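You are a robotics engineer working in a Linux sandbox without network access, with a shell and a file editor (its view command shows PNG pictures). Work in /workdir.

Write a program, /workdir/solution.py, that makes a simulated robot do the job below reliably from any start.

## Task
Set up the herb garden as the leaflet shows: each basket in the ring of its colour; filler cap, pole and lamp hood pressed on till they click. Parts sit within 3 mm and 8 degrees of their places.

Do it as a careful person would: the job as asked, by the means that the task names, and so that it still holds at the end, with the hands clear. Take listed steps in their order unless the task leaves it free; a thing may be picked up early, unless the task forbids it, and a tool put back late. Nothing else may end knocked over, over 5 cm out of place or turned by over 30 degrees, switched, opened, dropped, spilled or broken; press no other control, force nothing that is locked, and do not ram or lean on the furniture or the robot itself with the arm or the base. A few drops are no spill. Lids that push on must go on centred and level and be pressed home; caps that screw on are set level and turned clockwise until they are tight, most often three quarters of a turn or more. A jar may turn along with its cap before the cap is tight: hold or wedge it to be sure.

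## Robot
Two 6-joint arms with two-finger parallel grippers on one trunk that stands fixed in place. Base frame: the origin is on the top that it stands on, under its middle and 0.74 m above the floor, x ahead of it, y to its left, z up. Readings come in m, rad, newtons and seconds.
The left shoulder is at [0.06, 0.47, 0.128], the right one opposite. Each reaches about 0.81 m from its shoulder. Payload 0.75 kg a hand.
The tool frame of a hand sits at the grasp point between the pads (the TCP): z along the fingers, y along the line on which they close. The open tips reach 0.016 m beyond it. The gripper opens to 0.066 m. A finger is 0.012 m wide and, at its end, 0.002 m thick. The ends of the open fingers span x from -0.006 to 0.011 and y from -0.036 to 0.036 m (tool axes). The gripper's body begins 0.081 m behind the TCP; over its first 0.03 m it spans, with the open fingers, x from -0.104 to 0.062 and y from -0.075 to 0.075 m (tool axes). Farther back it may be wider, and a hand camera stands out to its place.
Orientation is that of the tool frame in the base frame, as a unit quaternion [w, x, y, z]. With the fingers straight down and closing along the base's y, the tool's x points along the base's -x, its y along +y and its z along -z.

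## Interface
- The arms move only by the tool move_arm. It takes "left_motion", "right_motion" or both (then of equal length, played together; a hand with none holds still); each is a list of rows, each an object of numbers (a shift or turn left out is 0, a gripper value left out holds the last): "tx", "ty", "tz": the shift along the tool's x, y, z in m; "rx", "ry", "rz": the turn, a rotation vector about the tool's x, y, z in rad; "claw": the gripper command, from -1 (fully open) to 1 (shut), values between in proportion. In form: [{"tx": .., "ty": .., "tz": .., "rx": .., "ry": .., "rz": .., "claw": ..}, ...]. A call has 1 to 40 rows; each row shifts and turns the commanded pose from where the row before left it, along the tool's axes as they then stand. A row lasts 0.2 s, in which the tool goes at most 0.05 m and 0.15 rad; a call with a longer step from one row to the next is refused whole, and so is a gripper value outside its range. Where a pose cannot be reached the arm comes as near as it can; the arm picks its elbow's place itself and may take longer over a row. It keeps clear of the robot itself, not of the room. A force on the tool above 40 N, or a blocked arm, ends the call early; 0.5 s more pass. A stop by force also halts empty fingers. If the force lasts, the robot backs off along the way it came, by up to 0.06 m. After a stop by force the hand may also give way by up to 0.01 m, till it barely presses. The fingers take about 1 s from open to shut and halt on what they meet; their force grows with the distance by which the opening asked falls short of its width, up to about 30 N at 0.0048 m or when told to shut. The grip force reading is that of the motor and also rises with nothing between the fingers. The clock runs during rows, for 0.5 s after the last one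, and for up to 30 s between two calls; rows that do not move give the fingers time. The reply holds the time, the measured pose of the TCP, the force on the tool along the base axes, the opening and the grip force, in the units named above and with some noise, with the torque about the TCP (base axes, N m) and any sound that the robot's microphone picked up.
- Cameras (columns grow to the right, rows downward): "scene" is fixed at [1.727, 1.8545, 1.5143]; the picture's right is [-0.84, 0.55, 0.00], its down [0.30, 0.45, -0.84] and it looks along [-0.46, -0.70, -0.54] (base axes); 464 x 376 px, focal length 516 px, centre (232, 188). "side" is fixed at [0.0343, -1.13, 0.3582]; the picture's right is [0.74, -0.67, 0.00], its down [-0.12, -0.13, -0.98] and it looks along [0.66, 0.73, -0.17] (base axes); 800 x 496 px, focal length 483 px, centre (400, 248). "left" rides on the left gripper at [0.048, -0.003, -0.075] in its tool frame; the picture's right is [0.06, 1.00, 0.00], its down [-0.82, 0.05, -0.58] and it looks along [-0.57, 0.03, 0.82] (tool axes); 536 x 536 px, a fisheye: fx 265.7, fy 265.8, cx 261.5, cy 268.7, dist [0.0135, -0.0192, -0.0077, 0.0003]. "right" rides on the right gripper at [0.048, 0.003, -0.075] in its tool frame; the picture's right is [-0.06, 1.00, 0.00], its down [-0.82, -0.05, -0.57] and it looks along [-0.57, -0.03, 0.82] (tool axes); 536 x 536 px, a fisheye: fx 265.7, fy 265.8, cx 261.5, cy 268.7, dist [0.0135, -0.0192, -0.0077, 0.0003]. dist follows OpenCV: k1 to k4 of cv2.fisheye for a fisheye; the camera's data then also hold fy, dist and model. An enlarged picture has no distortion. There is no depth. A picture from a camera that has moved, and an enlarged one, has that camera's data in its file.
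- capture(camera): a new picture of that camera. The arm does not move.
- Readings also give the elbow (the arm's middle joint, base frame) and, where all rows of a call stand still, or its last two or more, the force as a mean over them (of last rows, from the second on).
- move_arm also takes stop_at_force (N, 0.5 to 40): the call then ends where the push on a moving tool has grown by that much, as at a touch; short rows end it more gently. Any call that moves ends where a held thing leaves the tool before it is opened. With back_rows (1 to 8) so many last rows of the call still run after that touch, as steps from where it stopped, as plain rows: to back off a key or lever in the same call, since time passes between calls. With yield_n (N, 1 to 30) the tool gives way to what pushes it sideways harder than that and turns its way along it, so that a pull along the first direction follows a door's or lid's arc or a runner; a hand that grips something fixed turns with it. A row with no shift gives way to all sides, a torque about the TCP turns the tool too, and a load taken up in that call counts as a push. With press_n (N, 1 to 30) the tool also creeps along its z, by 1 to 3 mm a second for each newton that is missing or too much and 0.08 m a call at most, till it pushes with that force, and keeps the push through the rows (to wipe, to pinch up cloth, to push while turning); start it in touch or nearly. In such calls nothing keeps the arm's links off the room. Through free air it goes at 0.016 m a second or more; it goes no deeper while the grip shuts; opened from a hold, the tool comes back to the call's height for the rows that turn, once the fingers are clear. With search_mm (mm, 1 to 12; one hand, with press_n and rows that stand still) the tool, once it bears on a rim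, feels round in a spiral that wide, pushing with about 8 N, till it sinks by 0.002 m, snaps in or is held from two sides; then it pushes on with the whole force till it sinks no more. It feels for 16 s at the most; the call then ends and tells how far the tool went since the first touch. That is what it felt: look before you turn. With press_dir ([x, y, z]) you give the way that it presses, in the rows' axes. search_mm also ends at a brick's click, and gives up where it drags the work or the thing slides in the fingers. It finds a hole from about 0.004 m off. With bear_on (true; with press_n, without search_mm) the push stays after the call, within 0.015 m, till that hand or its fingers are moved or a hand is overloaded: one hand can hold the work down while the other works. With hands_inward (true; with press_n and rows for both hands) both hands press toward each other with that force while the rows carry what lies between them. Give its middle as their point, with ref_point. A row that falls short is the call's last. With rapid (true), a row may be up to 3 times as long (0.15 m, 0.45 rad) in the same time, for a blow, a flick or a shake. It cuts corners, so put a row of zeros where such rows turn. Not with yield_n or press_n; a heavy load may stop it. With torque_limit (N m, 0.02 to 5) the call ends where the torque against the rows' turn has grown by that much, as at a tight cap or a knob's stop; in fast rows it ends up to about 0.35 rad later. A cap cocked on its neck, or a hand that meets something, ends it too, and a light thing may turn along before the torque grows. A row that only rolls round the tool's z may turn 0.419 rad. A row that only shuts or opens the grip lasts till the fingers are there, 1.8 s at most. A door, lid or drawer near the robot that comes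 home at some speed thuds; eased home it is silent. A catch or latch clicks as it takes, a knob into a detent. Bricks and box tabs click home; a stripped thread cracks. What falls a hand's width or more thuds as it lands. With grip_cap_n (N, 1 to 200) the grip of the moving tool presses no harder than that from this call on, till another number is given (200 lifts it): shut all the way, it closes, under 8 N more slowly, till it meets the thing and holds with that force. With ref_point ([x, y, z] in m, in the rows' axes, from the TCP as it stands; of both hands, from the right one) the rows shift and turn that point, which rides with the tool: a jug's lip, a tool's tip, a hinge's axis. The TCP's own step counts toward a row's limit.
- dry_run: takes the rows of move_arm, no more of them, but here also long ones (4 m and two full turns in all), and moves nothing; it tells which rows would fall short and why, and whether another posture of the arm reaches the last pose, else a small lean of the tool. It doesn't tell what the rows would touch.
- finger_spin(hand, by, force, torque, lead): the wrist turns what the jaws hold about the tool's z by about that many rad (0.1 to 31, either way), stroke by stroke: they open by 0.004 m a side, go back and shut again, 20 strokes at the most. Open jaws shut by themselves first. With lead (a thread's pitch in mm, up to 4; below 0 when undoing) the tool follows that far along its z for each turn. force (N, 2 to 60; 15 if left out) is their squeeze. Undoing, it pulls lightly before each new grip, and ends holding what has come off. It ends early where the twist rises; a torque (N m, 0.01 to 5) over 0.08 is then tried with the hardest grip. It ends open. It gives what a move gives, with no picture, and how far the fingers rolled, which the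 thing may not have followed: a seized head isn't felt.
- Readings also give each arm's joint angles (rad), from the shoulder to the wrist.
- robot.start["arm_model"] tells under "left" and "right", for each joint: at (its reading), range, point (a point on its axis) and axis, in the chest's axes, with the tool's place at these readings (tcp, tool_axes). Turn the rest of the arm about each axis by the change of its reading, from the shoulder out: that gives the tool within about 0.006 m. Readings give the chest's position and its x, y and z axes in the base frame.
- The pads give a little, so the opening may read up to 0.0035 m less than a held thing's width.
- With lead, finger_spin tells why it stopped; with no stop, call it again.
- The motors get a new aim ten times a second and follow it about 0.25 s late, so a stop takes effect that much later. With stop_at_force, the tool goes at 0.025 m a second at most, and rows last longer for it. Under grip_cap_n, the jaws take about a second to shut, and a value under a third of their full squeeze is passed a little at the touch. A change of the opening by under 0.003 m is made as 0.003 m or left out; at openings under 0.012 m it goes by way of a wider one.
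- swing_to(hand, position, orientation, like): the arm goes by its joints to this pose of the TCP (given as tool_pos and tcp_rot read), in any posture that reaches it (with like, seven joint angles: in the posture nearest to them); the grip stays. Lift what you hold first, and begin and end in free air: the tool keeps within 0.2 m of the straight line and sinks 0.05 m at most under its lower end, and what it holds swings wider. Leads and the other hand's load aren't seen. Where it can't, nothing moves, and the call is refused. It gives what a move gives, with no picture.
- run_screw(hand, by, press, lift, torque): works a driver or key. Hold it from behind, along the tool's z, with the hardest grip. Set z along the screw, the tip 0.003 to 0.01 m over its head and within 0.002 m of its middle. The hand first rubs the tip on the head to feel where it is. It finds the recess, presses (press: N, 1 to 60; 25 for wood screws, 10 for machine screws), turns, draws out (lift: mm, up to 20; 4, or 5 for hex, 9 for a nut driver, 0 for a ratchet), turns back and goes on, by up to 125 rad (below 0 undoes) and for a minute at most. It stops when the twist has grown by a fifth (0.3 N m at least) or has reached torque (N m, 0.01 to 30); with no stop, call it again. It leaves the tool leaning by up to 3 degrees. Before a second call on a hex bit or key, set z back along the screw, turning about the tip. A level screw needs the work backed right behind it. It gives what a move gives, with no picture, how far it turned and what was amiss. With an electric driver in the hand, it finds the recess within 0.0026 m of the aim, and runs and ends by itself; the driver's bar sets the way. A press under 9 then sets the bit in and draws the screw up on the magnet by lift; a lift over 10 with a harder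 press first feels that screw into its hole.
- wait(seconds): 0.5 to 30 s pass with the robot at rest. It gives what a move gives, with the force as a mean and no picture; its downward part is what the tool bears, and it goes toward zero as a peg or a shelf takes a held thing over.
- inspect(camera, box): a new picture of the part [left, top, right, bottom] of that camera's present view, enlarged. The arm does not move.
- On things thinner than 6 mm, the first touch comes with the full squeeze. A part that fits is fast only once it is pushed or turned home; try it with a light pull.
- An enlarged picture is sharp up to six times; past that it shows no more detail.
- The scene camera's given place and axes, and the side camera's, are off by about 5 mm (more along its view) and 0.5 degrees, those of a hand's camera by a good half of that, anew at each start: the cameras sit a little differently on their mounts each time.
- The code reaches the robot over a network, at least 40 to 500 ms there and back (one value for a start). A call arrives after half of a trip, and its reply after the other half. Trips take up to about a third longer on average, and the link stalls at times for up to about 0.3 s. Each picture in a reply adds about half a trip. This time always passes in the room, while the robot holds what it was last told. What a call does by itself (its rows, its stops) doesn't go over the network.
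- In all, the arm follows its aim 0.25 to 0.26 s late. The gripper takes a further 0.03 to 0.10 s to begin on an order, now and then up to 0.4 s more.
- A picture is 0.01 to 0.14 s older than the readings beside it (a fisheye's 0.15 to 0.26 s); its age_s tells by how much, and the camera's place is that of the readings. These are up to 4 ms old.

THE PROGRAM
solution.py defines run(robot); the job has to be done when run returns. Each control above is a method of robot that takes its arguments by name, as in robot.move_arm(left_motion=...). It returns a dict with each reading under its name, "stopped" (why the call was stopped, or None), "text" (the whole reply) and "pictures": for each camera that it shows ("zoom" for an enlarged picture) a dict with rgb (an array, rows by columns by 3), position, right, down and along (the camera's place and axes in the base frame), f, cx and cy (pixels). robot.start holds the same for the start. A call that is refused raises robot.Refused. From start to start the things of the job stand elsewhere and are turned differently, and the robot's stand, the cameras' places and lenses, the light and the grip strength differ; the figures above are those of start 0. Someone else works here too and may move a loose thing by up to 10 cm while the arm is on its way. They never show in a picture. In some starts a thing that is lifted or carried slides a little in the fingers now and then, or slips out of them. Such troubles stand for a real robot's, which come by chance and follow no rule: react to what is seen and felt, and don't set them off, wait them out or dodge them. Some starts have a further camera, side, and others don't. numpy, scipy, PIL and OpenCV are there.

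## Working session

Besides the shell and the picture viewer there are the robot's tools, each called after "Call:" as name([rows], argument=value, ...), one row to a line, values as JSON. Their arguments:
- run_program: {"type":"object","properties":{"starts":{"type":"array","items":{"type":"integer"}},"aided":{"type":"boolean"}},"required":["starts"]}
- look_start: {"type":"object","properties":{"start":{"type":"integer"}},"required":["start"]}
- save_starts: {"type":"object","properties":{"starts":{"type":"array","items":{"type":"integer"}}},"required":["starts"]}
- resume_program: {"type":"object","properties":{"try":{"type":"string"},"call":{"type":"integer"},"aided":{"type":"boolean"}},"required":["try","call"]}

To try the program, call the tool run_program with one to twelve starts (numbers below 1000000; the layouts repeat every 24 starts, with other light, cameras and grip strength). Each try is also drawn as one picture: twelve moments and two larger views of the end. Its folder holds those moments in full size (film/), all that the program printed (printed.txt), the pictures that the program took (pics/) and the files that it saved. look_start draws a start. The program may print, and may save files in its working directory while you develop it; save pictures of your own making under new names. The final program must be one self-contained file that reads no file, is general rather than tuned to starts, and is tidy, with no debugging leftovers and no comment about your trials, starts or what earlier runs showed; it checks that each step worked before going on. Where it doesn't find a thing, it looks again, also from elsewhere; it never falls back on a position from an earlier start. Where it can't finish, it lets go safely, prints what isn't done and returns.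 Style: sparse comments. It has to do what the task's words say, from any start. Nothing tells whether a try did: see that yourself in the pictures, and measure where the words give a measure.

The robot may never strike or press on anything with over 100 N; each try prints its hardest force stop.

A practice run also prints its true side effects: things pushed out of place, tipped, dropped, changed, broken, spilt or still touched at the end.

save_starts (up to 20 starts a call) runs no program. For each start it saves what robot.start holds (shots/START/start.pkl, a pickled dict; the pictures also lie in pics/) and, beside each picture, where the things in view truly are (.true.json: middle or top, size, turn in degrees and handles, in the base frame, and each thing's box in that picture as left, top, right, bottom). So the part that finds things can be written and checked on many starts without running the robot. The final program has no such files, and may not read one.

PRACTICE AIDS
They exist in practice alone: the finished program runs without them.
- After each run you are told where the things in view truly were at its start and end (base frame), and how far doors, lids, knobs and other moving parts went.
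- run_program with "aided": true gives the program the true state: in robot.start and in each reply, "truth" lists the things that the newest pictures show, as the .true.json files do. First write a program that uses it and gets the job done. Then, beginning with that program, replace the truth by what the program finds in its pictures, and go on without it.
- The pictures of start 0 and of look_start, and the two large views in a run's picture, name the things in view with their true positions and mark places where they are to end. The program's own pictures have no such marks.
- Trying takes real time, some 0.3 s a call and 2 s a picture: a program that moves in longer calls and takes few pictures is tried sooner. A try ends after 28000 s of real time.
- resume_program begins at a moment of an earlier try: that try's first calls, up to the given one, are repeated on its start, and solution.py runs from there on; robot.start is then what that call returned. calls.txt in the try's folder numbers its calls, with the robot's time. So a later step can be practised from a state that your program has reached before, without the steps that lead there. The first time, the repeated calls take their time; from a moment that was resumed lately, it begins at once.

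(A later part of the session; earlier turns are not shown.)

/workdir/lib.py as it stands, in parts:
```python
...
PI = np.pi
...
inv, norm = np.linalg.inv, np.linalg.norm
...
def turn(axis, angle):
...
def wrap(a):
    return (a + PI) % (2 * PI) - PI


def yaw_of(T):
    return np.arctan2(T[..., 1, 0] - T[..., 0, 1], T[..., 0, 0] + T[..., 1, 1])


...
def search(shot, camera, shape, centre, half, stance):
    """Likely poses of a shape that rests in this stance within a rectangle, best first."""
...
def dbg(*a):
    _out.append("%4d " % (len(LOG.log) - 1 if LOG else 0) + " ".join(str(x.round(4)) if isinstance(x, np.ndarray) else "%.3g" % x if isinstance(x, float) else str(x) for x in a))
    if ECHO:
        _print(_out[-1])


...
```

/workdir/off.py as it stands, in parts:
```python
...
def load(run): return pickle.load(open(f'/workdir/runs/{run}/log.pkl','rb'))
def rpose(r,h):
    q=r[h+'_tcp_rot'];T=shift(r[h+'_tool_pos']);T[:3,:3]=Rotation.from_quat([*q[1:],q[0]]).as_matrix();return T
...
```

```bash
cd /workdir; export OMP_NUM_THREADS=1; cat > a.py <<'E'
import off,glob,re,sys
from lib import *
for d in sorted(glob.glob('runs/01[4-8]_*')):
    t=open(d+'/dbg.txt').read()
    m=re.search(r'(\d+) drag \[(.*?)\] (\S+) grip (\d+) \[(.*?)\] \[ *(\d+)',t)
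    if not m or abs(float(m[3]))<60: continue
    low,high=map(float,re.search(r'stations (\S+) (\S+)',t).groups())
    L=off.load(d[5:]);n=int(m[1])
    while not(L[n][0]=='move_arm' and L[n][2]['left_finger_gap']<.015): n+=1
    def st(r):
        tr={t['name']:t for t in r['truth']};k=tr['herb garden tank'];y=np.radians(k['yaw'])
        c=np.array(k['centre'][:2])-.0135*np.array([-np.sin(y),np.cos(y)])
        return c,y,yaw_of(off.rpose(r,'left')@turn(1,PI)),[np.array(tr[x]['centre']) for x in('grow deck','water pump') if x in tr]
    c0,y0,h0,o0=st(L[n][2]);s=''
    while L[n+1][2]['left_finger_gap']<.015:
        n+=1;c,y,h,o=st(L[n][2])
        s+=' | %4d slip %3d gap %.1f dy %3d dx %3d'%(np.degrees(y),np.degrees(wrap(y-y0-h+h0)),1e3*L[n][2]['left_finger_gap'],1e3*(c[1]-(low+high)/2),1e3*(c[0]-.465))
    print(d[5:],m[3],'g',m[4],np.round(np.array(m[5].split(),float)[:2],2),'room %d'%(1e3*((high-low)/2-.149)),s,'moved',[int(1e3*norm(a-b)) for a,b in zip(o,o0)])
E
python3 a.py 2>&1 | cut -c1-220
```

```text
014_start10 87.6 g 25 [0.05 0.06] room 37  |    9 slip  10 gap 5.1 dy   4 dx  11 moved [0, 0]
014_start13 145 g 25 [0.05 0.06] room 28  |   39 slip  15 gap 6.2 dy  -2 dx  16 |   -2 slip   0 gap 2.8 dy   5 dx   3 moved [0, 0]
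014_start15 96.4 g 25 [0.05 0.06] room 14  |    8 slip  11 gap 4.8 dy  -1 dx   6 |    2 slip   5 gap 3.6 dy   3 dx   0 moved [0, 0]
014_start16 98.9 g 25 [0.05 0.06] room 38  |    5 slip   7 gap 4.1 dy   0 dx   9 moved [0, 0]
014_start18 -176 g 38 [ 0.   -0.06] room 20  |  -76 slip  -8 gap 4.8 dy -10 dx   0 |   -1 slip  -2 gap 3.4 dy  -1 dx   1 moved [0, 0]
014_start9 -75.8 g 38 [ 0.   -0.06] room 26  |    8 slip  11 gap 4.9 dy  -3 dx   6 moved [0, 0]
015_start11 171 g 47 [ 0.13 -0.  ] room 32  |   51 slip  13 gap 5.7 dy  -9 dx   8 |   34 slip  10 gap 4.8 dy  -6 dx  -1 moved [0, 0]
015_start14 160 g 35 [0.1  0.06] room 25  |   56 slip  19 gap 8.0 dy   5 dx  39 |   49 slip  18 gap 8.0 dy   2 dx  37 moved [0, 0]
015_start15 96.4 g 25 [0.05 0.06] room 13  |    6 slip   9 gap 4.5 dy  -1 dx   3 |   -1 slip   2 gap 3.0 dy   4 dx  -4 moved [0, 0]
015_start18 -176 g 38 [ 0.   -0.06] room 20  |  -67 slip   0 gap 2.8 dy   0 dx  -3 |    3 slip   0 gap 2.7 dy  -1 dx  -3 moved [0, 0]
015_start22 74.9 g 25 [0.05 0.06] room 36  |   10 slip  12 gap 5.5 dy   3 dx  11 moved [0, 0]
015_start23 -67.6 g 38 [ 0.   -0.06] room 32  |    3 slip   0 gap 2.7 dy   2 dx   0 moved [0, 0]
016_start24 138 g 25 [0.05 0.06] room 27  |    7 slip   0 gap 2.6 dy   6 dx  -3 |   -3 slip   0 gap 2.6 dy   7 dx  -3 moved [0, 0]
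016_start25 146 g 25 [0.05 0.06] room 34  |   32 slip  13 gap 5.9 dy   2 dx  11 |   -2 slip   0 gap 2.8 dy   9 dx  -4 moved [0, 0]
016_start26 -174 g 38 [ 0.   -0.06] room 25  |  -54 slip  -1 gap 2.7 dy   2 dx -12 |    3 slip  -1 gap 2.7 dy   4 dx -10 moved [0, 0]
016_start28 100 g 25 [0.05 0.06] room 21  |    1 slip   2 gap 3.4 dy   5 dx   3 moved [0, 0]
016_start29 172 g 45 [ 0.13 -0.  ] room 16  | -104 slip  21 gap 8.4 dy  -3 dx  56 moved [0, 7]
017_start32 -161 g 22 [ 0.05 -0.06] room 28  |  -55 slip -14 gap 6.1 dy   0 dx  12 |  -36 slip  -6 gap 4.2 dy   6 dx   8 moved [0, 0]
017_start33 104 g 25 [0.05 0.06] room 27  |   10 slip  13 gap 5.7 dy  -5 dx   8 |    1 slip   4 gap 3.6 dy   0 dx   0 moved [0, 0]
017_start34 87.5 g 25 [0.05 0.06] room 36  |   11 slip  12 gap 5.6 dy   1 dx  13 moved [0, 0]
017_start35 171 g 47 [ 0.13 -0.  ] room 32  |   49 slip  11 gap 5.5 dy  -6 dx   6 |   29 slip   6 gap 3.9 dy   0 dx  -6 moved [0, 0]
017_start37 145 g 25 [0.05 0.06] room 28  |   38 slip  14 gap 6.0 dy  -2 dx  14 |   -3 slip   0 gap 2.8 dy   6 dx  -1 moved [0, 0]
017_start38 160 g 35 [0.1  0.06] room 24  |   54 slip  17 gap 7.3 dy   8 dx  34 |   46 slip  16 gap 6.6 dy   4 dx  29 moved [0, 0]
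017_start39 96.4 g 25 [0.05 0.06] room 14  |    6 slip   9 gap 4.8 dy  -4 dx   3 |   -2 slip   1 gap 2.7 dy   2 dx  -5 moved [0, 0]
017_start40 99 g 25 [0.05 0.06] room 36  |    2 slip   4 gap 3.5 dy   2 dx   4 moved [0, 0]
017_start42 -176 g 38 [ 0.   -0.06] room 20  |  -77 slip  -9 gap 5.0 dy  -7 dx   0 |    2 slip   0 gap 2.8 dy  -1 dx  -5 moved [0, 0]
018_start46 74.8 g 25 [0.05 0.06] room 35  |    8 slip  10 gap 5.1 dy   2 dx   8 |   -1 slip   1 gap 3.1 dy   7 dx  -3 moved [0, 0]
018_start47 -67.6 g 38 [ 0.   -0.06] room 32  |    4 slip   0 gap 2.6 dy   1 dx  -3 |    4 slip   0 gap 2.6 dy   1 dx  -4 moved [0, 0]
018_start48 138 g 25 [0.05 0.06] room 27  |   19 slip  12 gap 5.5 dy   0 dx  11 |   -2 slip   0 gap 2.8 dy   7 dx   0 |   -2 slip   1 gap 2.8 dy   7 dx   0 moved [0, 0]
018_start49 146 g 25 [0.05 0.06] room 35  |   35 slip  16 gap 6.6 dy   6 dx  16 |    6 slip   8 gap 4.4 dy   5 dx   7 |   -3 slip   0 gap 2.9 dy   8 dx  -6 moved [0, 0]
018_start50 -174 g 12 [-0.05 -0.06] room 25  |  -76 slip -21 gap 7.9 dy -31 dx -25 |   -8 slip  -7 gap 4.3 dy  -4 dx  -3 |    0 slip   0 gap 2.9 dy   6 dx  -9 moved [28, 0]
```

```bash
cd /workdir && ls && wc -l src/*.py
```

```text
a.py
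b.py
b2.py
bench.py
build.py
cal8.py
calfit.py
ctl.py
dev.py
drift.py
drops.py
ed.py
eng.py
expl.py
kin.py
lib.py
m_deck.py
m_fing.py
m_parts.py
m_tank.py
mont.py
off.py
old
pics
pv.py
rp.py
runs
shape.py
shots
sk.py
solution.py
src
start0
stock.py
sv0.pkl
sv1.pkl
t_det.py
t_small.py
t_stock.py
tru.py
truth.py
vis0.py
x_survey.py
  142 src/p1_geom.py
  366 src/p2_vision.py
  209 src/p3_models.py
  196 src/p4_arm.py
  248 src/p5_scene.py
  294 src/p6_hands.py
  315 src/p7_job.py
 1770 total
[ctx4] pole model: tenon dark + creases (yaw ambiguity 65deg); LOOKOUTS regrouped (t_stock.py offline order no longer matches: left has 4 views).
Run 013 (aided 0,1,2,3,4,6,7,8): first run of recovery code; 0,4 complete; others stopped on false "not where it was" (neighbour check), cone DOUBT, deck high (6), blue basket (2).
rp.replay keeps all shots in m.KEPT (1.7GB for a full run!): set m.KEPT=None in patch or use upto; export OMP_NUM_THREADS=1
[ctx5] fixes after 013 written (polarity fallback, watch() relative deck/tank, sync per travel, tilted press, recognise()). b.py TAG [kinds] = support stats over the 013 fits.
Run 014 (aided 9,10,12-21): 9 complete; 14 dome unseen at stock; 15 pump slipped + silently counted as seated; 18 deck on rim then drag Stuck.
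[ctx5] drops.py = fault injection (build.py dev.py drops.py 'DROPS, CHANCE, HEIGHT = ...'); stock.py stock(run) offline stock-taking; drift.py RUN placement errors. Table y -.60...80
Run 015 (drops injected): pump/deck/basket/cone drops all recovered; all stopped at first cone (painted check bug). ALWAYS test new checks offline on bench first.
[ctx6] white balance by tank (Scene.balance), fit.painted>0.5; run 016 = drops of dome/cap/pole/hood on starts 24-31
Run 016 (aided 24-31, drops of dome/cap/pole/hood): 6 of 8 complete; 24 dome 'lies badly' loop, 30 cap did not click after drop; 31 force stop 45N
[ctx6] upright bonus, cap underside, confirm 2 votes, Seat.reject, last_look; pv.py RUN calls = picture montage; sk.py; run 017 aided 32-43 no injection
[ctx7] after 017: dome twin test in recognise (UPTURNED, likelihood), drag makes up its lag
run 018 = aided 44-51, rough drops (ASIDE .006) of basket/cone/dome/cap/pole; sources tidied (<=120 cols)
```

```bash
cd /workdir && cat src/p7_job.py
```

```text
# ---------------------------------------------------------------- the job

LOOKOUTS = {
    ("right", "right"): [(0.36, -0.36, 0.20, 20, 5), (0.33, -0.25, 0.17, -15, 30), (0.45, -0.27, 0.16, 75, 25),
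                         (0.50, -0.20, 0.19, 25, 14), (0.49, -0.30, 0.19, 5, 12)],
    ("right", "middle"): [(0.42, -0.08, 0.20, 60, 30)],
    ("left", "left"): [(0.42, 0.44, 0.25, -35, 15), (0.45, 0.57, 0.25, -35, 30), (0.38, 0.32, 0.19, 35, 25),
                       (0.50, 0.36, 0.22, 5, 15)],
    ("left", "middle"): [(0.43, 0.14, 0.23, -40, 10), (0.40, 0.24, 0.20, -70, 30), (0.48, 0.12, 0.17, -15, 25)]}
AREAS = {"right": (np.array([0.5, -0.25]), (0.2, 0.25)), "left": (np.array([0.5, 0.42]), (0.2, 0.22)),
         "middle": (np.array([0.5, 0.1]), (0.15, 0.15))}
STEPS = ("pump", "deck", "baskets", "cones", "domes", "filler cap", "pole", "lamp hood")


class Job(Hands):
    def __init__(self, robot):
        super().__init__(robot)
        self.seats, self.undone = {}, list(STEPS)
        self.setbacks, self.dice = 0, np.random.default_rng(0)

    def find_landmark(self, arm, shots, name, shape, area):
        """Finds a large part in one of the shots, or else in further ones, and calibrates by the others."""
        centre, half = AREAS[area]
        further = (self.make_way(arm) or self.view(arm, pose) for aside in (0, -0.1, 0.1)
                   for pose in self.vantages(arm, np.r_[centre + [-0.05, aside], 0], 0.33, (0, 0.7, -0.7)))
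        for first in itertools.chain(shots, further):
            thing = self.landmark(first, name, shape, centre, half)
            if thing:
                for shot in shots:
                    if shot is not first:
                        self.learn(shot, thing)
                return thing
        raise Stuck(f"the {name} is not to be seen")

    def take_stock(self):
        left, right = self.arms["left"], self.arms["right"]
        shots = {}
        for (side, area), lookouts in LOOKOUTS.items():
            self.make_way(self.arms[side])
            shots[side, area] = [self.view(self.arms[side], posture(*at)) for at in lookouts]
        for side in SIDE:
            self.learn_fingers(shots[side, side][0])
        self.deck = self.find_landmark(right, shots["right", "right"], "deck", DECK, "right")
        self.hood = self.find_landmark(left, shots["left", "left"], "lamp hood", HOOD, "left")
        self.tank = self.find_landmark(left, shots["left", "middle"], "tank", TANK, "middle")
        self.things = [self.deck, self.hood, self.tank]
        self.learn(shots["right", "middle"][0], self.tank)
        for thing in self.things:
            thing.move(self.survey.mark(thing.mark))
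        for side, arm in self.arms.items():
            self.balance(arm, shots[side, side] + shots[side, "middle"], self.tank)
        near = {"right": shots["right", "right"][2:], "left": shots["left", "left"]}

        def several(name, shape, side, count=1):
            found = self.discover(near[side], shape, *AREAS[side], shape.stances[0])[:count]
            things = [Thing(name, shape, T) for _, T in found]
            while len(things) < count:
                things.append(Thing(name, shape, flat(*AREAS[side][0], 0)))
                things[-1].lost = True
            self.things += things
            return things[0]

        self.baskets = {colour: several(colour + " basket", shape, "right") for colour, shape in BASKETS.items()}
        several("cone", CONE, "right", 5)
        several("pump", PUMP, "left")
        several("dome", DOME, "left", 5)
        self.pole = several("pole", POLE, "left")
        several("filler cap", CAP, "left")

    def footprint(self, spared):
        """Points of the table that are taken up by the other parts."""
        return np.concatenate([apply(thing.pose, thing.shape.cloud)[:, :2]
                               for thing in self.things if thing is not spared])

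    def lay_out(self):
        """The seats of all parts, and the places at which each arm reaches the tank well."""
        tank, deck = self.tank, self.deck
        mouth, aside = Thing("socket", MOUTH, shift(SOCKET), tank), (0.035, 0, 0.01)
        self.seats = dict(zip(STEPS, [
            [Seat(PUMP, tank, shift(0, 0, 0.004), 0.009, 0.001, (0, 0, 0.09))],
            [Seat(DECK, tank, shift(0, 0, 0.079), 0.009, 0.0)],
            [Seat(BASKETS[colour], deck, shift(at - 0.034 * EZ), 0.034, 0.002) for colour, at in RINGS.items()],
            [Seat(CONE, basket, shift(0, 0, 0.004), 0.04, 0.012) for basket in self.baskets.values()],
            [Seat(DOME, deck, shift(at), 0.011, 0.0005, (0, 0, 0.03)) for at in RINGS.values()],
            [Seat(CAP, deck, shift(FILLER - 0.008 * EZ), 0.008, 0.001, knob=0.022 * EZ)],
            [Seat(POLE, mouth, shift(0, 0, -0.031), 0.031, 0.002, aside, 0.162 * EZ)],
            [Seat(HOOD, self.pole, shift(0, 0, 0.137), 0.025, 0.002, aside, 0.03 * EZ)]]))
        y = self.trays = self.footprint(tank)[:, 1]
        low, high = y[y < tank.pose[1, 3]].max(), y[y > tank.pose[1, 3]].min() - 0.015
        self.stations = {"middle": flat(0.465, (low + high) / 2, 0), "right": flat(0.45, max(0.015, low + 0.09), 0),
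                         "left": flat(0.44, min(0.14, high - 0.11), 0)}
        dbg("stations", low, high)  #D

    def seek(self, thing):
        """Looks for a lost thing, standing or toppled: first nearby, then all over the table."""
        shape, last = thing.shape, np.clip(thing.centre * [1, 1, 0], [0.3, -0.55, 0], [0.62, 0.75, 0])
        stances = shape.stances
        if thing is self.garden:
            stances = [shift(0, 0, thing.pose[2, 3])]
        elif self.garden is self.deck:
            stances = stances + [raised(T, self.deck.pose[2, 3] - TRAY / 2) for T in stances]
        table = sorted(grid([0.33, 0.57], np.arange(-0.48, 0.8, 0.24), [0]), key=lambda at: norm(at - last))
        for turn_away, centre in [(0, last), (0.45, last)] + [(0, at) for at in table]:
            arm = self.arms["left" if centre[1] > 0.03 or thing is self.garden else "right"]
            self.make_way(arm)
            swings = turn_away + np.array([0, 0.9, -0.9])
            shots = [self.view(arm, pose) for pose in self.vantages(arm, centre, 0.29, swings, (15, 25, 35))]
            found = [self.agree(shots, shape, seat.pose, shape.doubt(seat.pose, 0.003, 0.005, 0.15))
                     for seats in self.seats.values() for seat in seats if seat.shape is shape and seat.part is None]
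            for stance in stances:
                if max((score for score, _ in found), default=0) < 0.88:
                    on_deck = stance[2, 3] > 0.07 and thing is not self.garden
                    area = (self.garden.pose[:2, 3], (0.15, 0.09)) if on_deck else (centre, (0.14, 0.14))
                    found += self.discover(shots, shape, *area, stance, 0.01 if thing is self.garden else 0.08)
            dbg("SEEK", thing.name, centre, len(found))  #D
            for score, pose in sorted(found, key=lambda f: -f[0] - 0.06 * (lean_of(f[1]) < 0.4))[:3]:
                if score > 0.66 and self.recognise(arm, thing, pose):
                    return
        raise Stuck(f"the {thing.name} is not to be seen")

    def recognise(self, arm, thing, pose):
        """Takes a closer look at what may be the lost thing; the large parts need none."""
        shape = thing.shape
        thing.move(pose)
        thing.lost = False
        if shape.size < 0.1:
            near = self.vantages(arm, thing.centre, 0.13 + shape.height, (0, 0.9, -0.9), (15, 25, 35))
            shots = [self.view(arm, at) for at in near]
            thing.lost = True
            score, pose = self.agree(shots, shape, pose, shape.doubt(pose, 0.002, 0.002, 0.03))
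            if shape is DOME:
                twin = self.agree(shots, shape, pose @ UPTURNED, shape.doubt(pose @ UPTURNED, 0.002, 0.002, 0.03))
                score, pose = max((score, pose), twin, key=lambda f: f[0] + self.likelihood(shape, f[1]))
            thing.move(pose)
            thing.lost = score < 0.74
            dbg("CLOSER", score, len(shots))  #D
        dbg("CANDIDATE", thing.lost, np.r_[pose[:3, 3], lean_of(pose), yaw_of(pose)])  #D
        return not thing.lost

    def likelihood(self, shape, pose):
        """A part rests on something, and more often stands than lies."""
        low = apply(pose, shape.cloud)[:, 2].min()
        afloat = min(abs(low - 0.003), abs(low - self.garden.pose[2, 3]))
        return 0.06 * (lean_of(pose) < 0.6) - 25 * max(0, afloat - 0.003)

    def choose(self, arm, things, seats):
        """The best way for this arm to bring a part to its seat, and its score.

        Far seats come first. Setbacks vary the choice, so that the same thing is not tried over and over.
        """
        picks = [self.ease(arm, thing.shape, thing.steady, [thing], HOVER) for thing in things]
        picks = [pick * self.dice.uniform(0.75 ** max(self.setbacks - 1, 0), 1, pick.shape) for pick in picks]
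        options = []
        for seat in seats:
            there = self.ease(arm, seat.shape, seat.loose, [seat.base, *things], seat.entry + 0.01).max(0)
            far = norm(seat.pose[:3, 3] - SHOULDER[arm.side]) - 0.6
            for thing, pick in zip(things, picks):
                if thing.shape is seat.shape:
                    score = np.minimum(pick.max(0), there) + 0.1 * (pick.max(0) + there)
                    score *= np.exp(4 * np.sign(score) * far)
                    k = score.argmax()
                    options.append((score[k], (arm, thing, k, pick[:, k].argmax(), seat)))
        dbg("  choose", arm.side, best_of(options)[0])  #D
        return best_of(options)

    def restage(self, thing, seat):
        """The best way to put a part down on the bare table for a better grip, and its score."""
        shape, arms = thing.shape, list(self.arms.values())
        taken, margin = self.footprint(thing), max(shape.size, shape.height / 2)
        table = grid(np.arange(0.31 + margin, 0.66 - margin, 0.06), np.arange(margin - 0.58, 0.78 - margin, 0.02))
        spots = [at for at in table
                 if np.abs(self.trays - at[1]).min() > margin + 0.05 and norm(taken - at, axis=1).min() > margin + 0.03]
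        spots.sort(key=lambda at: norm(at - thing.centre[:2]))
        stops = [flat(*at, -TRAY / 2 if k else -TRAY, yaw) @ stance
                 for at in spots[:30:5] for k, stance in enumerate(shape.stances) if stance[2, 2] > -0.5
                 for yaw in (np.arange(8) * PI / 4 if k or shape.turns else [0])]
        if not stops:
            return -1.0, None
        here = np.array([self.ease(arm, shape, thing.steady, [thing], HOVER) for arm in arms])
        there = np.array([self.ease(arm, shape, seat.loose, [seat.base, thing], seat.entry).max(0) for arm in arms])
        held = np.array([[self.ease(arm, shape, T, [thing], HOVER).max(0) for arm in arms] for T in stops])
        onward = np.minimum(held, there).max((1, 2))
        between = np.minimum(held[:, None], held).max((2, 3))
        onward = np.maximum(onward, np.minimum(between, onward).max(1) - 0.005)
        score = np.minimum(here.max(1), held)
        score = np.minimum(score, onward[:, None, None]) + 0.05 * score
        stop, a, k = np.unravel_index(score.argmax(), score.shape)
        dbg("RESTAGE", thing.name, score.max(), len(stops), lean_of(stops[stop]))  #D
        stopover = Seat(shape, None, stops[stop], 0.012, 0.001)
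        return score.max() - 0.002, (arms[a], thing, k, here[a, :, k].argmax(), stopover)

    def advance(self, arm, seats):
        """Brings one more part into its seat."""
        empty = [seat for seat in seats if seat.part is None]
        wanted = [seat.shape for seat in empty]
        things = [thing for thing in self.things if thing.base is None and thing.shape in wanted]
        for thing, seat in itertools.product(things, empty):
            if thing.shape is seat.shape and seat.holds(thing.pose):
                seat.part = thing
                return thing.put(seat.pose, seat.base)
        options = [self.choose(arm, things, empty)]
        if best_of(options)[0] < ROOMY:
            options.append(self.choose(self.other(arm), things, empty))
        for thing in things:
            if best_of(options)[0] < ROOMY:
                options.append(self.restage(thing, next(seat for seat in empty if seat.shape is thing.shape)))
        score, choice = best_of(options)
        if score < 2 * USABLE:
            raise Stuck(f"there is no way to take the {things[0].name}")
        arm, thing, _, _, seat = choice
        clicks = arm.clicks
        self.carry(*choice)
        if seat.base:
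            seat.part, seat.clicked = thing, arm.clicks > clicks
            if seat.knob is None:
                self.confirm(arm, seat, arm.look())

    def recover(self, arm):
        """Empties the hand and takes it clear: a load is put back, one that has slipped out counts as lost."""
        thing = arm.load
        if thing:
            arm.rest(1.0)
            if thing is not self.tank and arm.gap > 0.4 * arm.width:
                with contextlib.suppress(Setback):
                    arm.rise()
                    return self.place(arm, arm.home)
                arm.width = max(arm.gap, 0.004)
                with contextlib.suppress(Setback):
                    self.travel(arm, within_reach(arm.side, raised(arm.taken, HOVER)))
                    arm.glide(arm.taken, 0.03, free=False, stop_at_force=12)
            thing.lost = True
            self.release(arm, thing.pose)
        elif self.room(arm, arm.pose[None], OPEN)[0] < 0.02:
            arm.grip(opening(arm.gap))
            arm.rise()

    def carry_out(self, step, side, station):
        arm, seats = self.arms[side], self.seats[step]
        for _ in range(len(seats) + 10):
            try:
                for thing in self.things:
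                    if thing.lost:
                        self.seek(thing)
                if all(seat.done for seat in seats):
                    if len(seats) > 1:
                        self.review(arm, seats)
                    return self.undone.remove(step)
                self.drag(self.stations[station], self.stations["middle"])
                if any(seat.part is None for seat in seats):
                    self.advance(arm, seats)
                else:
                    self.press(arm, seats[0])
                self.setbacks = 0
            except Setback as setback:
                self.setbacks += 1
                print(f"Trying again: {setback}.")
                dbg("SETBACK", setback)  #D
                self.clear_hands()
        raise Stuck(f"too many setbacks with the {step}")

    def review(self, arm, seats):
        """Makes sure that no part of a step has been pushed out by a later one."""
        self.make_way(arm)
        for pose in self.vantages(arm, self.deck.centre, 0.24):
            shot = self.view(arm, pose)
            for seat in seats:
                self.confirm(arm, seat, shot)

    def last_look(self, arm):
        """Checks the parts that have clicked; they are not pulled off again."""
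        doubtful = list(STEPS[5:])
        for pose in self.vantages(arm, self.pole.centre, 0.26, (-0.6, 0, -1.0), (35, 25)):
            if doubtful:
                shot = self.view(arm, pose)
                doubtful = [step for step in doubtful if not self.sits(shot, self.seats[step][0])]
        for step in doubtful:
            print(f"The {step} has clicked, but the camera cannot confirm that it sits right.")

    def clear_hands(self):
        for arm in self.arms.values():
            with contextlib.suppress(Setback, arm.robot.Refused):
                self.recover(arm)

    def work(self):
        self.take_stock()
        for thing in self.things:
            if thing.lost:
                self.seek(thing)
        self.lay_out()
        self.carry_out("pump", "left", "middle")
        for step in STEPS[1:4]:
            self.carry_out(step, "right", "right")
        for step in STEPS[4:]:
            self.carry_out(step, "left", "left")
        self.last_look(self.arms["left"])
        print("The herb garden is set up; filler cap, pole and lamp hood have clicked.")


def best_of(options):
    return max(options, key=lambda option: option[0])


def run(robot):
    job = Job(robot)
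    try:
        job.work()
    except Exception as trouble:
        print(f"Stopped: {trouble}. Not done: {', '.join(job.undone) or 'the last check'}.")
        dbg("STOPPED", trouble, _tb.format_exc())  #D
        job.clear_hands()
    for arm in job.arms.values():
        with contextlib.suppress(Setback, robot.Refused):
            job.park(arm)
```

```bash
cd /workdir && cat src/p6_hands.py
```

```text
# ---------------------------------------------------------------- handling the parts

ROOMY, USABLE = 0.001, -0.002


class Seat:
    """Where a part belongs on its base. It engages at entry above that place and is let go at drop.

    aside: where the part is held first, for a view of the seat; knob: where it is pressed to click
    """

    def __init__(self, shape, base, local, entry, drop, aside=(0, 0, 0.025), knob=None):
        self.shape, self.base, self.local, self.entry, self.drop = shape, base, local, entry, drop
        self.aside, self.knob = aside, knob
        self.part, self.clicked = None, False

    @property
    def pose(self):
        return self.local if self.base is None else levelled(self.base.pose @ self.local)

    @property
    def loose(self):
        return raised(self.pose, self.drop)

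    @property
    def done(self):
        return self.part is not None and (self.knob is None or self.clicked)

    def holds(self, pose, across=0.003, up=0.0035):
        M, middle = inv(self.pose) @ pose, self.shape.height / 2 * EZ
        off = apply(M, middle) - middle
        if norm(off) < .02: dbg("  holds", (off * 1e3).round(1), lean_of(M), self.shape.twisted(M))  #D
        askew = max(lean_of(M), self.shape.twisted(M)) > min(np.radians(8), 1.5 * up / self.shape.size)
        return norm(off[:2]) < across and abs(off[2]) < up and not askew

    def reject(self, why):
        """The part counts as lost, so that it is looked for afresh."""
        thing, self.part = self.part, None
        thing.put(thing.pose, None)
        thing.lost = True
        raise Setback(f"the {thing.name} {why}")


class Hands(Scene):
    tank = deck = None

    @property
    def garden(self):
        """The part by which the tank, with all that is on it, is best seen."""
        return self.deck if self.deck.base is self.tank else self.tank

    def track(self, shot, thing, doubt=0.004, share=0.2):
        """Makes sure of a standing thing's place, if that share of it is in view; it may have been moved."""
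        pose = thing.steady
        if thing is self.tank:
            thing = self.garden
            pose = levelled(self.tank.pose, 0) @ inv(self.tank.pose) @ thing.pose
        fit = self.fit(shot, thing.shape, pose, thing.shape.doubt(pose, doubt), thing)
        if fit.good and fit.share > 0.6 * share:
            thing.move(fit.pose)
        elif fit.share > share and not (thing.shape.paint and fit.support > 0.45 and fit.painted):
            thing.lost = True
            raise Setback(f"the {thing.name} is not where it was")

    def spot(self, shot, thing, cov):
        """Corrects a thing's pose on its base, if it shows about there."""
        fit = self.fit(shot, thing.shape, thing.pose, cov, thing)
        if fit.good:
            thing.put(fit.pose, thing.base)
        return fit.good

    def feel(self, shot, arm):
        """Follows how the load lies in the fingers."""
        thing = arm.load

        def within(*play):
            cov = carried(spread(*play), shift(-PINCH) @ arm.hold)
            return self.fit(shot, thing.shape, arm.pose @ arm.hold, cov, thing)

        fit = within(0.001, 0.0005, 0.0005, 0.015, 0.04, 0.015)
        if fit.support < 0.8:
            slid = [within(s, 0.001, s, 0.03, 40 * s, 0.03) for s in (0.003, 0.007)]
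            wide = max(slid, key=lambda f: f.support * f.good)
            if wide.good and wide.support > fit.support + 0.1:
                fit, arm.hold = wide, inv(arm.pose) @ wide.pose
        if fit.good:
            thing.put(fit.pose, arm)

    def ease(self, arm, shape, pose, touch, rise):
        """Rates each grip of a part at this pose, under each spin that leaves the part looking the same."""
        poses = pose @ shape.spins[:, None] @ shape.grips
        score = np.empty(poses.shape[:2])
        for width in set(shape.widths):
            some = shape.widths == width
            rated = self.comfort(arm, poses[:, some].reshape(-1, 4, 4), opening(width), touch, rise)
            score[:, some] = rated.reshape(len(poses), -1)
        return score

    def grasp(self, arm, thing, k, spin=0):
        grip, width = thing.shape.spins[spin] @ thing.shape.grips[k], thing.shape.widths[k]
        self.make_way(arm)
        self.travel(arm, raised(thing.steady @ grip, HOVER), opening(width))
        shot = arm.look()
        self.track(shot, thing)
        for other in self.things:
            if other.base is None and other is not thing and norm(other.centre - thing.centre) < 0.13:
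                self.track(shot, other, share=0.7)
        arm.trim(raised(thing.steady @ grip, HOVER), PINCH, 0.004)
        arm.glide(thing.steady @ grip, 0.06)
        self.track(arm.look(), thing, 0.002)
        target = thing.steady @ grip
        dbg("  at grasp", (untwist(inv(target) @ arm.pose) * 1e3).round(1), (arm.pose - target)[2, 3] * 1e3)  #D
        if abs((arm.pose - target)[2, 3]) > 0.002:
            arm.glide(target, 0.03)
        arm.trim(target, PINCH, 0.001)
        arm.grip(0, grip_cap_n=thing.shape.squeeze)
        dbg("  gap", arm.gap, width)  #D
        if not max(width - 0.005, 0.001) < arm.gap < width + 0.004:
            thing.lost = True
            raise Setback(f"the {thing.name} is not between the fingers")
        arm.home, arm.taken = Seat(thing.shape, None, thing.steady, 0.025, 0.002), arm.pose
        arm.load, arm.width = thing, arm.gap
        thing.put(thing.steady, arm)
        thing.local[1, 3] -= apply(thing.local, apply(grip, PINCH))[1]
        arm.hold = thing.local

    def release(self, arm, pose, base=None):
        thing, arm.load = arm.load, None
        thing.put(pose, None)
        arm.grip(opening(arm.width))
        arm.rise()
        thing.put(pose, base)

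    def sight(self, arm, seat, doubt):
        """Looks at the load and at where it is to go."""
        shot = arm.look()
        if seat.base and arm.load is not self.deck:
            self.track(shot, self.tank, doubt)
            if seat.base.shape in (MOUTH, POLE):
                self.spot(shot, seat.base, seat.base.shape.doubt(seat.base.pose, 0.0015))
        self.feel(shot, arm)
        if seat.base and arm.load is self.deck:
            self.watch(self.other(arm))

    def watch(self, arm):
        """The deck hides the tank from the hand that holds it, so the other hand measures the one against the other."""
        tank, deck, s = self.tank, self.deck, SIDE[arm.side]
        shot = self.view(arm, shift(tank.pose[:3, 3]) @ posture(-0.02, -0.17 * s, 0.22, 85 * s, 30))
        self.track(shot, tank, 0.005)
        fit = self.fit(shot, DECK, deck.pose, DECK.doubt(deck.pose, 0.004, 0.004, 0.02), deck)
        if fit.good:
            tank.move(levelled(deck.pose) @ inv(levelled(fit.pose)) @ tank.pose)

    def place(self, arm, seat):
        thing, spins = arm.load, arm.load.shape.spins
        for _ in range(3):
            places = seat.loose @ spins @ inv(thing.local)
            score = self.comfort(arm, places, opening(arm.width), [seat.base or self.deck], seat.entry + 0.01)
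            if score.max() < 2 * USABLE:
                raise Setback(f"the {thing.name} lies badly in the fingers")
            spin = spins[score.argmax()]

            def over(height):
                return raised(seat.pose, height) @ spin @ inv(thing.local)

            self.travel(arm, shift(seat.aside) @ over(seat.entry + 0.008))
            self.sight(arm, seat, 0.005)
            arm.glide(over(seat.entry + 0.011), 0.06)
            self.sight(arm, seat, 0.002)
            arm.trim(over(seat.entry + 0.011), thing.local[:3, 3], 0.0015)
            arm.sink(max(0.002, (thing.pose - seat.pose)[2, 3] - seat.entry - 0.005))
            arm.trim(over(seat.entry + 0.005), thing.local[:3, 3])
            for _ in range(2):
                high = (thing.pose - seat.pose)[2, 3] - seat.drop
                if high > 0.0015:
                    arm.sink(high)
                dbg("  at place", (untwist(inv(seat.pose @ spin) @ thing.pose) * 1e3).round(1))  #D
            self.feel(arm.look(), arm)
            if seat.holds(thing.pose, 0.0045, max(seat.drop + 0.004, 0.5 * seat.entry)):
                return self.release(arm, seat.pose, seat.base)
            dbg("BLOCKED", thing.name)  #D
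            arm.rise(seat.entry + 0.01)
            self.feel(arm.look(), arm)
        raise Setback(f"the {thing.name} does not go in")

    def carry(self, arm, thing, k, spin, seat):
        dbg("carry", arm.side, thing.name, thing.pose[:3, 3], lean_of(thing.pose), "grip", k, "to", seat.pose[:3, 3])  #D
        self.grasp(arm, thing, k, spin)
        arm.rise()
        self.feel(arm.look(), arm)
        self.place(arm, seat)

    def sits(self, shot, seat):
        """Whether the shot shows the part in its seat."""
        thing = seat.part
        if thing is not self.deck:
            self.track(shot, self.tank, 0.002)
        fit = self.fit(shot, thing.shape, seat.pose, thing.shape.doubt(seat.pose, 0.0015, 0.001, 0.03), thing)
        return fit.good and seat.holds(fit.pose) and fit.painted

    def confirm(self, arm, seat, shot):
        """Measures a part against its seat; in doubt, from other sides too."""
        if self.sits(shot, seat):
            return
        dbg("DOUBT", seat.part.name)  #D
        ayes = 0
        for pose in self.vantages(arm, seat.part.centre, 0.17, (0, 0.9, -0.9), (20, 10, 30)):
            ayes += self.sits(self.view(arm, pose), seat)
            if ayes == 2:
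                return
        seat.reject("does not sit right")

    def press(self, arm, seat):
        """Pushes a part home with the shut fingertips, harder and harder till it clicks."""
        thing, shot = seat.part, arm.look()
        self.track(shot, self.tank, 0.002)
        self.spot(shot, thing, thing.shape.doubt(thing.pose, 0.002, 0.2 * seat.entry, 0.03))
        knob = apply(thing.pose, seat.knob)
        thing.put(seat.pose, seat.base)
        if norm((knob - apply(seat.pose, seat.knob))[:2]) > 0.007:
            self.confirm(arm, seat, shot)
            knob = apply(seat.pose, seat.knob)
        headings = yaw_of(seat.pose) + np.linspace(0, 2 * PI, 2 if thing is self.pole else 24, endpoint=False)
        poses = shift(knob) @ pointing(*grid(headings, np.radians([0, 7, 14, 21])).T) @ shift(-TIP)
        score = self.comfort(arm, poses, 0, [thing], 0.02)
        if score.max() < USABLE:
            raise Setback(f"the {thing.name} is out of reach")
        target = raised(poses[score.argmax()], 0.005 * np.sin(lean_of(poses[score.argmax()])))
        dbg("  press tilt", np.degrees(lean_of(target)), score.max())  #D
        self.travel(arm, raised(target, 0.012), 0)
        arm.grip(0, grip_cap_n=25)
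        arm.trim(raised(target, 0.012), TIP, 0.001)
        clicks = arm.clicks
        arm.sink((arm.pose - target)[2, 3])
        for force in (12, 21, 30):
            if arm.clicks == clicks:
                arm.push(force)
        seat.clicked = arm.clicks > clicks
        dbg("PRESSED", thing.name, seat.clicked, (apply(arm.pose, TIP) - apply(seat.pose, seat.knob)) * 1e3)  #D
        arm.rise()
        arm.grip(OPEN)
        if not seat.clicked:
            seat.reject("did not click")

    def drag(self, goal, pivot):
        """The left hand slides the tank, taking new hold as often as its reach asks; it is turned at the pivot."""
        arm, tank = self.arms["left"], self.tank
        for _ in range(6):
            way = tank_way(levelled(tank.pose, 0), goal, pivot)
            if len(way) < 3:
                return
            reached = []
            for grip, width in zip(TANK.grips, TANK.widths):
                poses = way @ grip
                fine = (norm(wrist_of("left", poses), axis=1) < REACH - 0.008) & within_limits(arm.joints(poses))
                easy = self.comfort(arm, poses[:1], opening(width), [tank], HOVER)[0]
                by_wall = width < 0.01
                usable = easy > 0.001 and by_wall == (self.garden is tank)
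                reached.append((np.argmin(np.r_[fine, False]) * usable, easy - 0.05 * norm(grip[:2, 3])))
            k = max(range(len(reached)), key=reached.__getitem__)
            n = reached[k][0]
            dbg("drag", tank.pose[:2, 3], np.degrees(yaw_of(tank.pose)), "grip", k, TANK.grips[k][:3, 3], np.array(reached[k]), len(way))  #D
            if n < 2 and len(way) < 8:
                return
            if n < 2:
                raise Stuck("the tank is out of reach")
            self.grasp(arm, tank, k)
            at = eased(n + 2) * (n - 1)
            steps = np.array([blend(way[int(f)], way[min(int(f) + 1, n - 1)], f % 1) for f in at])
            poses = steps @ inv(way[0]) @ arm.pose
            lead = np.clip(0.2 * wrap(yaw_of(way[n - 1]) - yaw_of(way[0])), -0.07, 0.07)
            poses[:, :3, :3] = (turn(2, lead * np.minimum(at / 6, 1)) @ poses)[:, :3, :3]
            path = arm.joints(poses)
            arm.follow(path, free=False)
            lag = np.clip(path[-1] - arm.q, -0.04, 0.04)
            arm.follow(path[-1] + 0.8 * eased(4)[:, None] * lag, free=False)
            self.release(arm, way[n - 1])
            for pose in self.vantages(arm, tank.pose[:3, 3], 0.3):
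                self.track(self.view(arm, pose), tank, 0.008)
        raise Setback("the tank does not come to its place")


def tank_way(start, goal, pivot):
    twisted = wrap(yaw_of(goal) - yaw_of(start))
    stops = [np.r_[start[:2, 3], 0], np.r_[goal[:2, 3], twisted]]
    if norm((stops[1] - stops[0]) / [0.018, 0.018, 0.12]) < 1:
        return start[None]
    if abs(twisted) > 0.4:
        stops[1:1] = np.r_[pivot[:2, 3], 0], np.r_[pivot[:2, 3], twisted]
    legs = [np.linspace(a, b, int(norm((b - a) / [0.008, 0.008, 0.06])) + 1, endpoint=False)
            for a, b in zip(stops, stops[1:])]
    return np.array([flat(x, y, 0, yaw_of(start) + a) for x, y, a in np.concatenate(legs + [stops[-1:]])])
```

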